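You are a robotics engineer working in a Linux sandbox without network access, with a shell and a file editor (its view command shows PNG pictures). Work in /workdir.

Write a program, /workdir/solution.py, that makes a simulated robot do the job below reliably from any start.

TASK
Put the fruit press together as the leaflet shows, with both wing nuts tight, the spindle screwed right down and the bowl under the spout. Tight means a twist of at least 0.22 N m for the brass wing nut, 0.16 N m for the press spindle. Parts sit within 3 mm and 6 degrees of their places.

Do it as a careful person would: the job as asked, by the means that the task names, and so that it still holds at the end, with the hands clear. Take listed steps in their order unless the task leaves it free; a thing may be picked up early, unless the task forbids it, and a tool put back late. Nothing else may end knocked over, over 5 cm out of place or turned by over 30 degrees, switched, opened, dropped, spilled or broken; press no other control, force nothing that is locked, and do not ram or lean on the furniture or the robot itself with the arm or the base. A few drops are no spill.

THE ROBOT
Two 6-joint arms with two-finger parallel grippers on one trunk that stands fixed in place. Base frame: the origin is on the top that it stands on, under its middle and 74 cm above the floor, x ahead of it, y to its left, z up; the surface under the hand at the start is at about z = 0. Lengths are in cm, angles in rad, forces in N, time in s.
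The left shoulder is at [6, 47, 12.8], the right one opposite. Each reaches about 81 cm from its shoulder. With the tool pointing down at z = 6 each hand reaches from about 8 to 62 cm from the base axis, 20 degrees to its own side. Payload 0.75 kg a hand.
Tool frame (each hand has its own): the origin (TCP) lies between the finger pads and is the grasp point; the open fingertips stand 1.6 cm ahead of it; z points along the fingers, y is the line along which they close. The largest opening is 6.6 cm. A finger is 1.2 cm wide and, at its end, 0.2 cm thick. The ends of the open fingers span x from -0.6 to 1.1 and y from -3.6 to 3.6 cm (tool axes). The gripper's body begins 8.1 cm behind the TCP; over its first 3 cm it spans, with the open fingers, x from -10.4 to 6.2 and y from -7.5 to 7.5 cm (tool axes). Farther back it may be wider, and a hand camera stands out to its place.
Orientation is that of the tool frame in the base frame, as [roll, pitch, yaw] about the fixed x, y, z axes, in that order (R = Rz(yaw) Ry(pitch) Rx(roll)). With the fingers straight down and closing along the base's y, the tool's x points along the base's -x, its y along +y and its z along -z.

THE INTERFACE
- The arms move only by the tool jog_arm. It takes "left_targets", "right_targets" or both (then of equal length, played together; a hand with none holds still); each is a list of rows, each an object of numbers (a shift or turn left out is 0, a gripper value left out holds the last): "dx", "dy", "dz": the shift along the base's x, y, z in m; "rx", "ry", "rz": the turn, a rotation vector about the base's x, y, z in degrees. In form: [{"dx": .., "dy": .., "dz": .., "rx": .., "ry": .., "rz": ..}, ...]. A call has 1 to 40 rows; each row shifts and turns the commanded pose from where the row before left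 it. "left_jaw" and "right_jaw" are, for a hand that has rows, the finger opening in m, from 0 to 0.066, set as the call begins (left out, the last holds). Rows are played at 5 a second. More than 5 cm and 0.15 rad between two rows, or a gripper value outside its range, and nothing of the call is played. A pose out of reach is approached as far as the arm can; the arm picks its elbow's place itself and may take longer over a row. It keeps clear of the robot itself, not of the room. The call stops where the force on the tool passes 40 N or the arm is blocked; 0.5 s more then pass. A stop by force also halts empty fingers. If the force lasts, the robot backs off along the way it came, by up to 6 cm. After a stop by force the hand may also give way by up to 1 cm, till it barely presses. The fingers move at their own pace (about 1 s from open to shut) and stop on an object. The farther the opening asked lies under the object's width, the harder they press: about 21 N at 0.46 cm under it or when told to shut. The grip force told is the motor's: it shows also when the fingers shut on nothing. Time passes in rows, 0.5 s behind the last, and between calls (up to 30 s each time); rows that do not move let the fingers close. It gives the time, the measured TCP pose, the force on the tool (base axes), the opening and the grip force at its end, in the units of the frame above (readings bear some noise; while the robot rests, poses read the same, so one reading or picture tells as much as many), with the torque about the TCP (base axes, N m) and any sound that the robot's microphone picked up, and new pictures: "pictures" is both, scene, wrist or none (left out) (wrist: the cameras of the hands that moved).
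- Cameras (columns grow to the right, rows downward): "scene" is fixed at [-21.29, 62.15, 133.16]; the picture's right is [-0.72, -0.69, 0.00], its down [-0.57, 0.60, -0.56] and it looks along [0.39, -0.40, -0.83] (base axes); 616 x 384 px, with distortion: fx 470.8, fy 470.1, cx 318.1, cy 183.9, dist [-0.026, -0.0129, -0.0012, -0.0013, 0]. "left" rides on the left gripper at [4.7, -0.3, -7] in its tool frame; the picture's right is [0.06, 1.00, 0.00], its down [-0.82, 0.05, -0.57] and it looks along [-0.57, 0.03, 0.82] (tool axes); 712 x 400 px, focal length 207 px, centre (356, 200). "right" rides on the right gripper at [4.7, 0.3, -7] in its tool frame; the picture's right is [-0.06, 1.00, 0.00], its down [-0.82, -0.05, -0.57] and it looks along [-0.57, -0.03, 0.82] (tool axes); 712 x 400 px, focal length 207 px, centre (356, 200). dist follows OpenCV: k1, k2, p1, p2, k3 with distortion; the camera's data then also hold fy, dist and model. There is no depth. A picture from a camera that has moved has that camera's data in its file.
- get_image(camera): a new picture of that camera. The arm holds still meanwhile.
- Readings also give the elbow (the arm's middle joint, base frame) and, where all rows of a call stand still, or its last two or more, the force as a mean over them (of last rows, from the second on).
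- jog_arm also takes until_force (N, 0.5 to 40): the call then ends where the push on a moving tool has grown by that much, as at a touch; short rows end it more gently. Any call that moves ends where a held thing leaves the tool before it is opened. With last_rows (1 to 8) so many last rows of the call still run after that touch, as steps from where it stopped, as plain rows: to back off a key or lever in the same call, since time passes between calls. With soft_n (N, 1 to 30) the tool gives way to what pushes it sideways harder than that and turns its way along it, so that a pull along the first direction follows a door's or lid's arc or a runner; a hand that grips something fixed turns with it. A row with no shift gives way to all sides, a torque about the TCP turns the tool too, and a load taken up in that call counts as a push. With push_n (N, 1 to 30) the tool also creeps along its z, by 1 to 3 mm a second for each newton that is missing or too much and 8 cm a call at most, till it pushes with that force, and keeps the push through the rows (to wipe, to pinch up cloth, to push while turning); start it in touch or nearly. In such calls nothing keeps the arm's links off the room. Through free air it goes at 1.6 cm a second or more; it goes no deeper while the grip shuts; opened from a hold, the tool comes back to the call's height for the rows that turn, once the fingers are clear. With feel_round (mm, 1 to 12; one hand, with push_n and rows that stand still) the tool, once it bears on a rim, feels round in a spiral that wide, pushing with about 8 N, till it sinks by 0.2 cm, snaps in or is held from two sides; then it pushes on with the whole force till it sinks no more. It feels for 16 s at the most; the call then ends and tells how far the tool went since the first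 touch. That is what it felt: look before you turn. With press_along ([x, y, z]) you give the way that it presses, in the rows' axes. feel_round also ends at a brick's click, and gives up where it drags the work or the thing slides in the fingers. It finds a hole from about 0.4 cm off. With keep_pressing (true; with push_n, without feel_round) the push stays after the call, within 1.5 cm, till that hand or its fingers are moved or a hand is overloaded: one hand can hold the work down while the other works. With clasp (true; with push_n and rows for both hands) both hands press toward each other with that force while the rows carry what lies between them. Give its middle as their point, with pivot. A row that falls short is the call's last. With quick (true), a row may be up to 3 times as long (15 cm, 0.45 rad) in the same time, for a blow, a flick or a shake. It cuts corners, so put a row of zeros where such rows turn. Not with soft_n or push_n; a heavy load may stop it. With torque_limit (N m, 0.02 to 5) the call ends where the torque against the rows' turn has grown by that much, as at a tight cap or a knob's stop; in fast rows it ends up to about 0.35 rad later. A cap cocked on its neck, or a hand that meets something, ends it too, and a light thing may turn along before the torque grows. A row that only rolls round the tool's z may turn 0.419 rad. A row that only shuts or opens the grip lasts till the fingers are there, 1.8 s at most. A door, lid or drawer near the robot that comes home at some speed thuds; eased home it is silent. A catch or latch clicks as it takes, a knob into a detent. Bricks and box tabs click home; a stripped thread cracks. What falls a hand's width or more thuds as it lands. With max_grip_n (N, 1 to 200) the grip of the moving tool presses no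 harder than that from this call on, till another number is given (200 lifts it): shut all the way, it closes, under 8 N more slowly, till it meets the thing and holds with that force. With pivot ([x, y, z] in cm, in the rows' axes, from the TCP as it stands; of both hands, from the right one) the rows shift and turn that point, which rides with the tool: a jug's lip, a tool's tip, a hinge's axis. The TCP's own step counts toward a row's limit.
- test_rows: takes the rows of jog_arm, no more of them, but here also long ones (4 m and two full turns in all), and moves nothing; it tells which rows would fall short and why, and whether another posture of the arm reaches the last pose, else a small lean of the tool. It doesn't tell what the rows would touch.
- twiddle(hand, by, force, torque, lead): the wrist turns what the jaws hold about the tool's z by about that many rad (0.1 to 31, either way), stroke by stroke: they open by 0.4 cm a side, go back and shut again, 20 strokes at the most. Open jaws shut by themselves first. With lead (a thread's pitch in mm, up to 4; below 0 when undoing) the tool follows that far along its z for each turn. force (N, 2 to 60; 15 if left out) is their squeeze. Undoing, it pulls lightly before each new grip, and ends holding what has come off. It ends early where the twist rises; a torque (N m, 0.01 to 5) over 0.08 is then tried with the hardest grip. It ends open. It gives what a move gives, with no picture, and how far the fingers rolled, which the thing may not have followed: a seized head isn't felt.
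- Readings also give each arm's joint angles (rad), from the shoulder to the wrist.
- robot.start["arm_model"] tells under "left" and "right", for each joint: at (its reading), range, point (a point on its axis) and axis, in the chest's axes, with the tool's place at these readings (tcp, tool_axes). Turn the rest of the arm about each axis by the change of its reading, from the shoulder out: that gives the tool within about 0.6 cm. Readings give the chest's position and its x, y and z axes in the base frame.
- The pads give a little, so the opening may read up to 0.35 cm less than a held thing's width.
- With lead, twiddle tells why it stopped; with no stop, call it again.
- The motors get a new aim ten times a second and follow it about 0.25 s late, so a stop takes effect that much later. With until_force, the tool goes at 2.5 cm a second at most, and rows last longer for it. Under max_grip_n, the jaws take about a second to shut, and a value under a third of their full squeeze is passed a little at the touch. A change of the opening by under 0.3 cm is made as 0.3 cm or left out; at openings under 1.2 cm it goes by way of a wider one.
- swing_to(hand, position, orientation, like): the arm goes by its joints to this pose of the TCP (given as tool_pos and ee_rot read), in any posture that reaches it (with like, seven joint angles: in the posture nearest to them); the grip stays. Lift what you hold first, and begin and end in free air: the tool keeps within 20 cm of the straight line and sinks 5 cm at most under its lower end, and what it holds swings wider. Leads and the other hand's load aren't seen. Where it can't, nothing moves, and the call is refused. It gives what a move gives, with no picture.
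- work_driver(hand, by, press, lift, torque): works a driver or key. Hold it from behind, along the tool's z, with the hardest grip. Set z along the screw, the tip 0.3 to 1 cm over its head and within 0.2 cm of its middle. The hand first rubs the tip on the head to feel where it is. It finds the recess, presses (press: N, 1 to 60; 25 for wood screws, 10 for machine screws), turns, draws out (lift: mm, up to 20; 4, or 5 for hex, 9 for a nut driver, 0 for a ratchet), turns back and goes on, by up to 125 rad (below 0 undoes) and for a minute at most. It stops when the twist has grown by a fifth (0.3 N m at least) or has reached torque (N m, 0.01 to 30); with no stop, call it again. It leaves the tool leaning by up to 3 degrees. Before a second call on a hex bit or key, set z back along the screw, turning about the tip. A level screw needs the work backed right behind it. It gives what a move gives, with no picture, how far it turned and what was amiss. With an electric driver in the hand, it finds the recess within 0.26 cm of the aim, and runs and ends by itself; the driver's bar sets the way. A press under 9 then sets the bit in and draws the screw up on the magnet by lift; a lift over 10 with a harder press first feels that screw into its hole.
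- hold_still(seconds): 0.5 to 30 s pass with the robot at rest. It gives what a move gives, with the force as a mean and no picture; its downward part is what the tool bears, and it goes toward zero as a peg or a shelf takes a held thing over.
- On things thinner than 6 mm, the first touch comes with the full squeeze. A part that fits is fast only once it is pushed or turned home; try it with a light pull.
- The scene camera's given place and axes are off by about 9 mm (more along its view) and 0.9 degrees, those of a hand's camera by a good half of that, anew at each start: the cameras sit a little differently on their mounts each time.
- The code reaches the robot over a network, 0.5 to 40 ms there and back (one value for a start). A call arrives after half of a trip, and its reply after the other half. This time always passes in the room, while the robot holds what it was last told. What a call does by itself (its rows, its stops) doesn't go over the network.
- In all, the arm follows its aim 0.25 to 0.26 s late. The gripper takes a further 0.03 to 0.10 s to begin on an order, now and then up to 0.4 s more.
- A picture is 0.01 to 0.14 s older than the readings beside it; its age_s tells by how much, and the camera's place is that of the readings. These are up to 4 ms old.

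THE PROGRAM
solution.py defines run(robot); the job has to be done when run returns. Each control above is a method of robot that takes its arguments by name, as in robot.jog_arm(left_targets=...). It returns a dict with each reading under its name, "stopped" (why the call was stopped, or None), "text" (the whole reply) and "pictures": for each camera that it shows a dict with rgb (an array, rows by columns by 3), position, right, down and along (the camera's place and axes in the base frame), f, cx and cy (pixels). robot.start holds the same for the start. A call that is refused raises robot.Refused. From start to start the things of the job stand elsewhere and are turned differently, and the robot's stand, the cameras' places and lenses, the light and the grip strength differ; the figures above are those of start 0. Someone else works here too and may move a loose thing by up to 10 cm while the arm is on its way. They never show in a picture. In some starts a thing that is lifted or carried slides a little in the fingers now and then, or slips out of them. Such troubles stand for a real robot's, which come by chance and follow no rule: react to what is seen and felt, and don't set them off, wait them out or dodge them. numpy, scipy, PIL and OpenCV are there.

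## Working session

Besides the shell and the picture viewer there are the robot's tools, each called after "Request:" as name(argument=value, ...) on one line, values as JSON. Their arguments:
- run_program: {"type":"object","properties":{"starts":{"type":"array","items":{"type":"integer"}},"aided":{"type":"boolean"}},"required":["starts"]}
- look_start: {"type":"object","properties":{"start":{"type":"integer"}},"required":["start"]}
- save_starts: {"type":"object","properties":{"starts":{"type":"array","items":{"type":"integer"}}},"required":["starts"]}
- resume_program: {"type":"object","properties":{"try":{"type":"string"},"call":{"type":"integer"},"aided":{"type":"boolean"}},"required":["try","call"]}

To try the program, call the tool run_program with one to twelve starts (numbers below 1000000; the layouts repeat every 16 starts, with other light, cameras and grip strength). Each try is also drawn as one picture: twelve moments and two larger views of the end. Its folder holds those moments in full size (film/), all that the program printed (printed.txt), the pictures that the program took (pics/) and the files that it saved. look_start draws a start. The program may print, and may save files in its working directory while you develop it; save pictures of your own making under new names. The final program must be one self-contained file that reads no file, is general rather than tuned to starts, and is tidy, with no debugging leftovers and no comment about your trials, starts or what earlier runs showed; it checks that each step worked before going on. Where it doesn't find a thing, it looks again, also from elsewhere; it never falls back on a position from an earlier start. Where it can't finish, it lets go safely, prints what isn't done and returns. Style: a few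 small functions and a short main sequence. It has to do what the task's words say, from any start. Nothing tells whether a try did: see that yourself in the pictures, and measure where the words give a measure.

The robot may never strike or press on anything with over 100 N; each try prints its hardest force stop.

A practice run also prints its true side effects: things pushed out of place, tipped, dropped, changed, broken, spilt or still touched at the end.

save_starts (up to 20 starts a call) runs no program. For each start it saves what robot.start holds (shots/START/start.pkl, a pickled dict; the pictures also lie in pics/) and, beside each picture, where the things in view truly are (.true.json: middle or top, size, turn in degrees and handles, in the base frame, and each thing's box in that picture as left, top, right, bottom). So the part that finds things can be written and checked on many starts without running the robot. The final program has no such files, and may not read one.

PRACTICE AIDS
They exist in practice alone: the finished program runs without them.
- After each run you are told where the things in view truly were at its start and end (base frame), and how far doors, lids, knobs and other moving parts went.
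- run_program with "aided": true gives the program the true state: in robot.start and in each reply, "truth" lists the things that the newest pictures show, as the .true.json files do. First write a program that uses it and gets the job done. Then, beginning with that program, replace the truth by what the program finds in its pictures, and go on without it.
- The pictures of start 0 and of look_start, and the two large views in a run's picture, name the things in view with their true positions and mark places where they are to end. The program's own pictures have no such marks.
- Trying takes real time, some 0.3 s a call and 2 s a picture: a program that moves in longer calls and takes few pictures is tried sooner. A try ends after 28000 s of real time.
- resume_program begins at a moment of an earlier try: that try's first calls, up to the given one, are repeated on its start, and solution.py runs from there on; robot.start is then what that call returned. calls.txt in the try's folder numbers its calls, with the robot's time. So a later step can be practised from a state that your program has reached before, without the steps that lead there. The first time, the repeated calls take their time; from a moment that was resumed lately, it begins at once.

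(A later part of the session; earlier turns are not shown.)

View /workdir/v/z165.png

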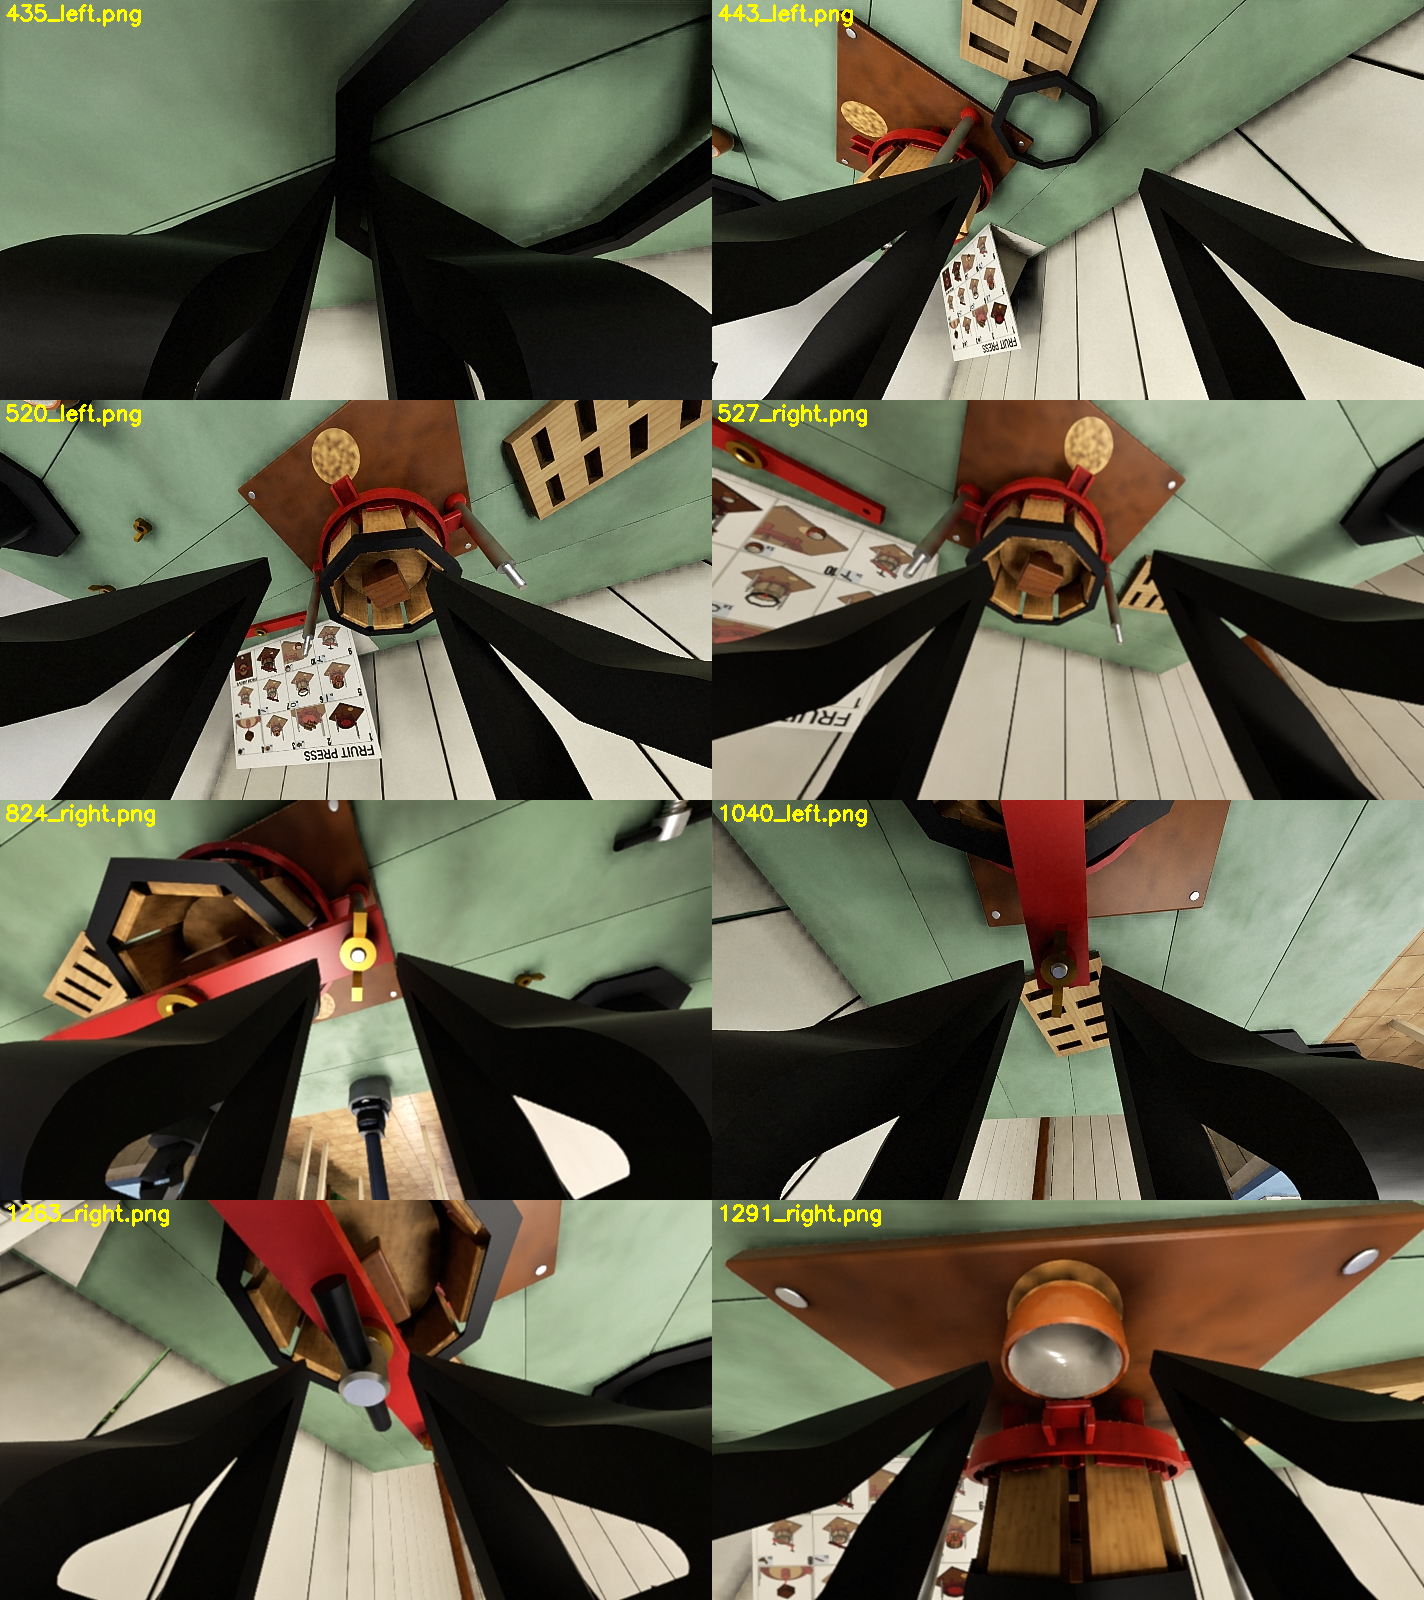

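View /workdir/v/z181.png

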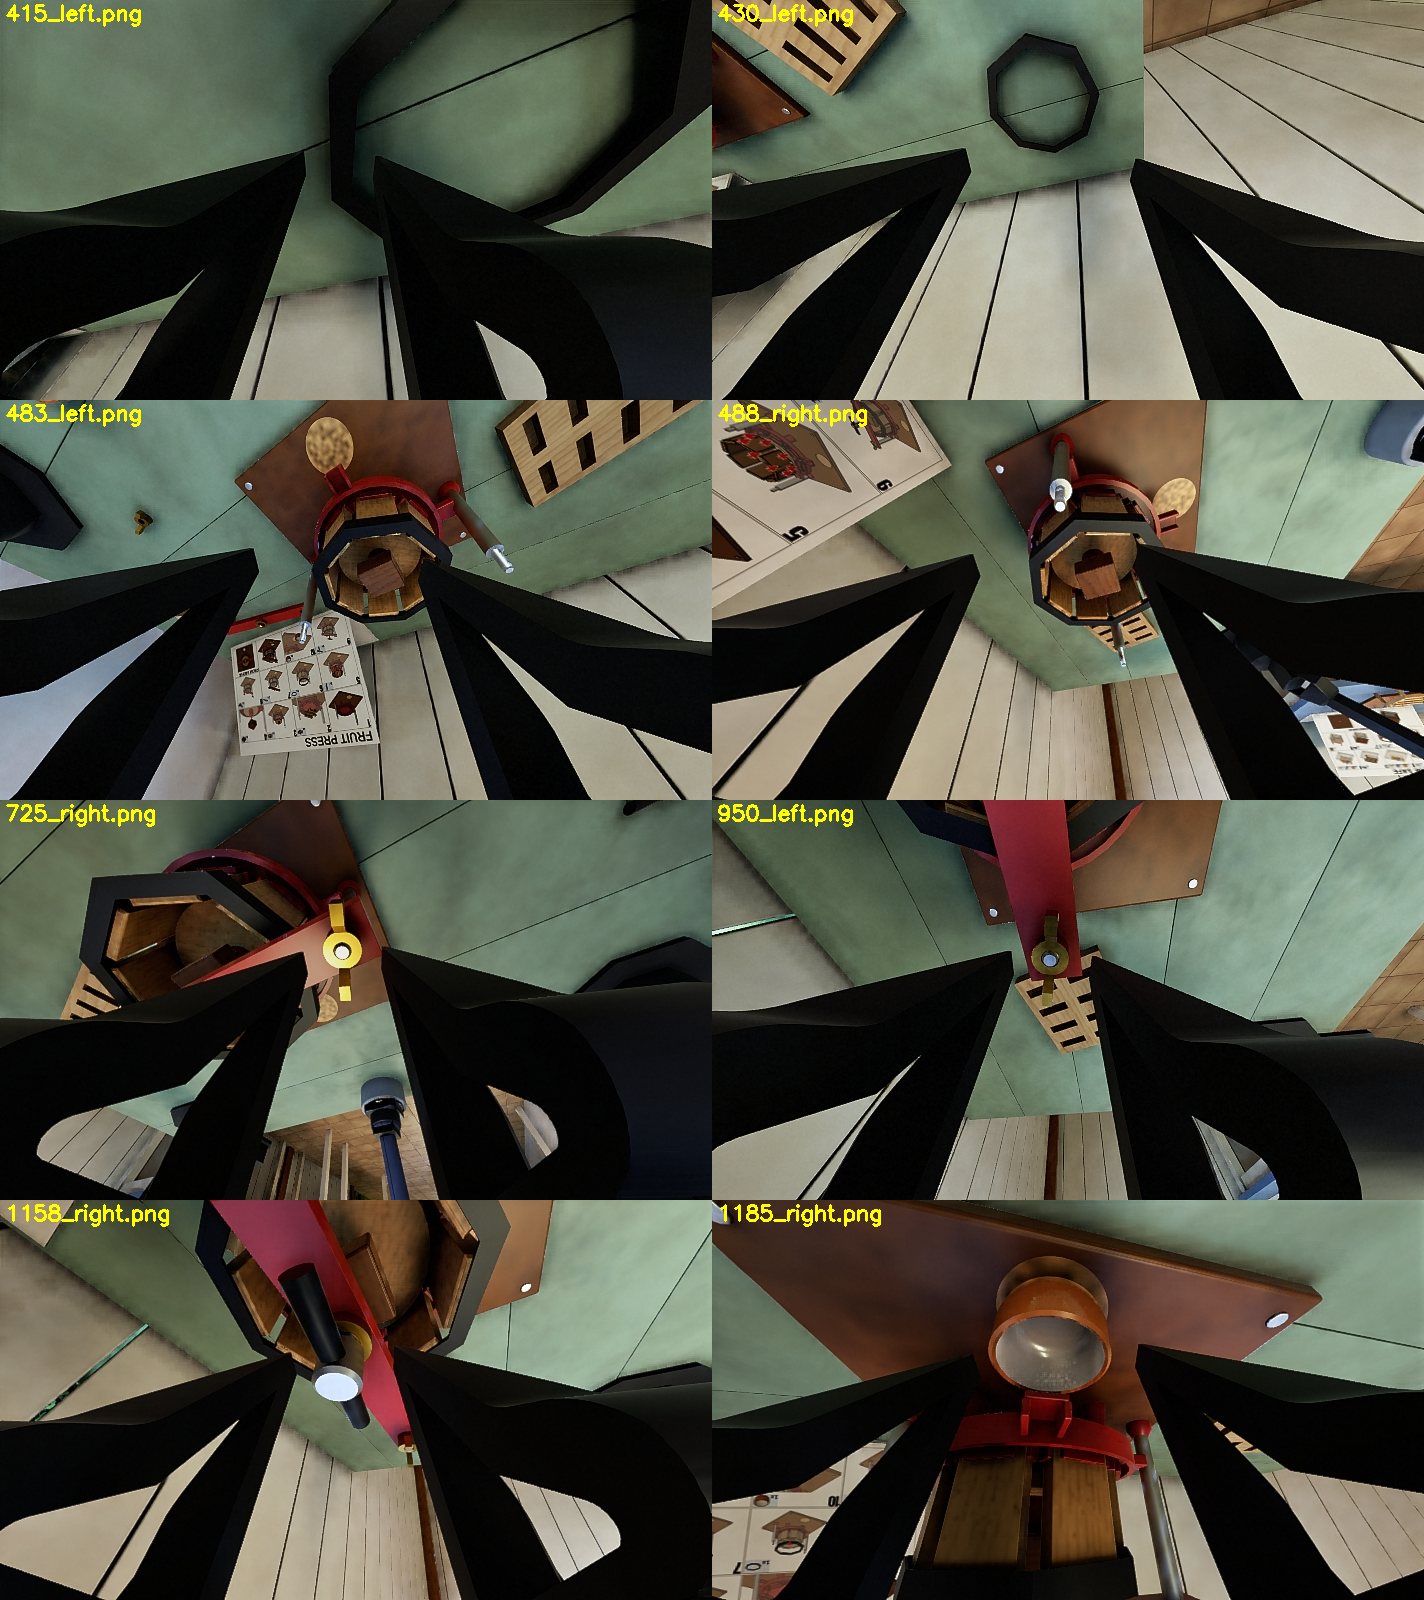

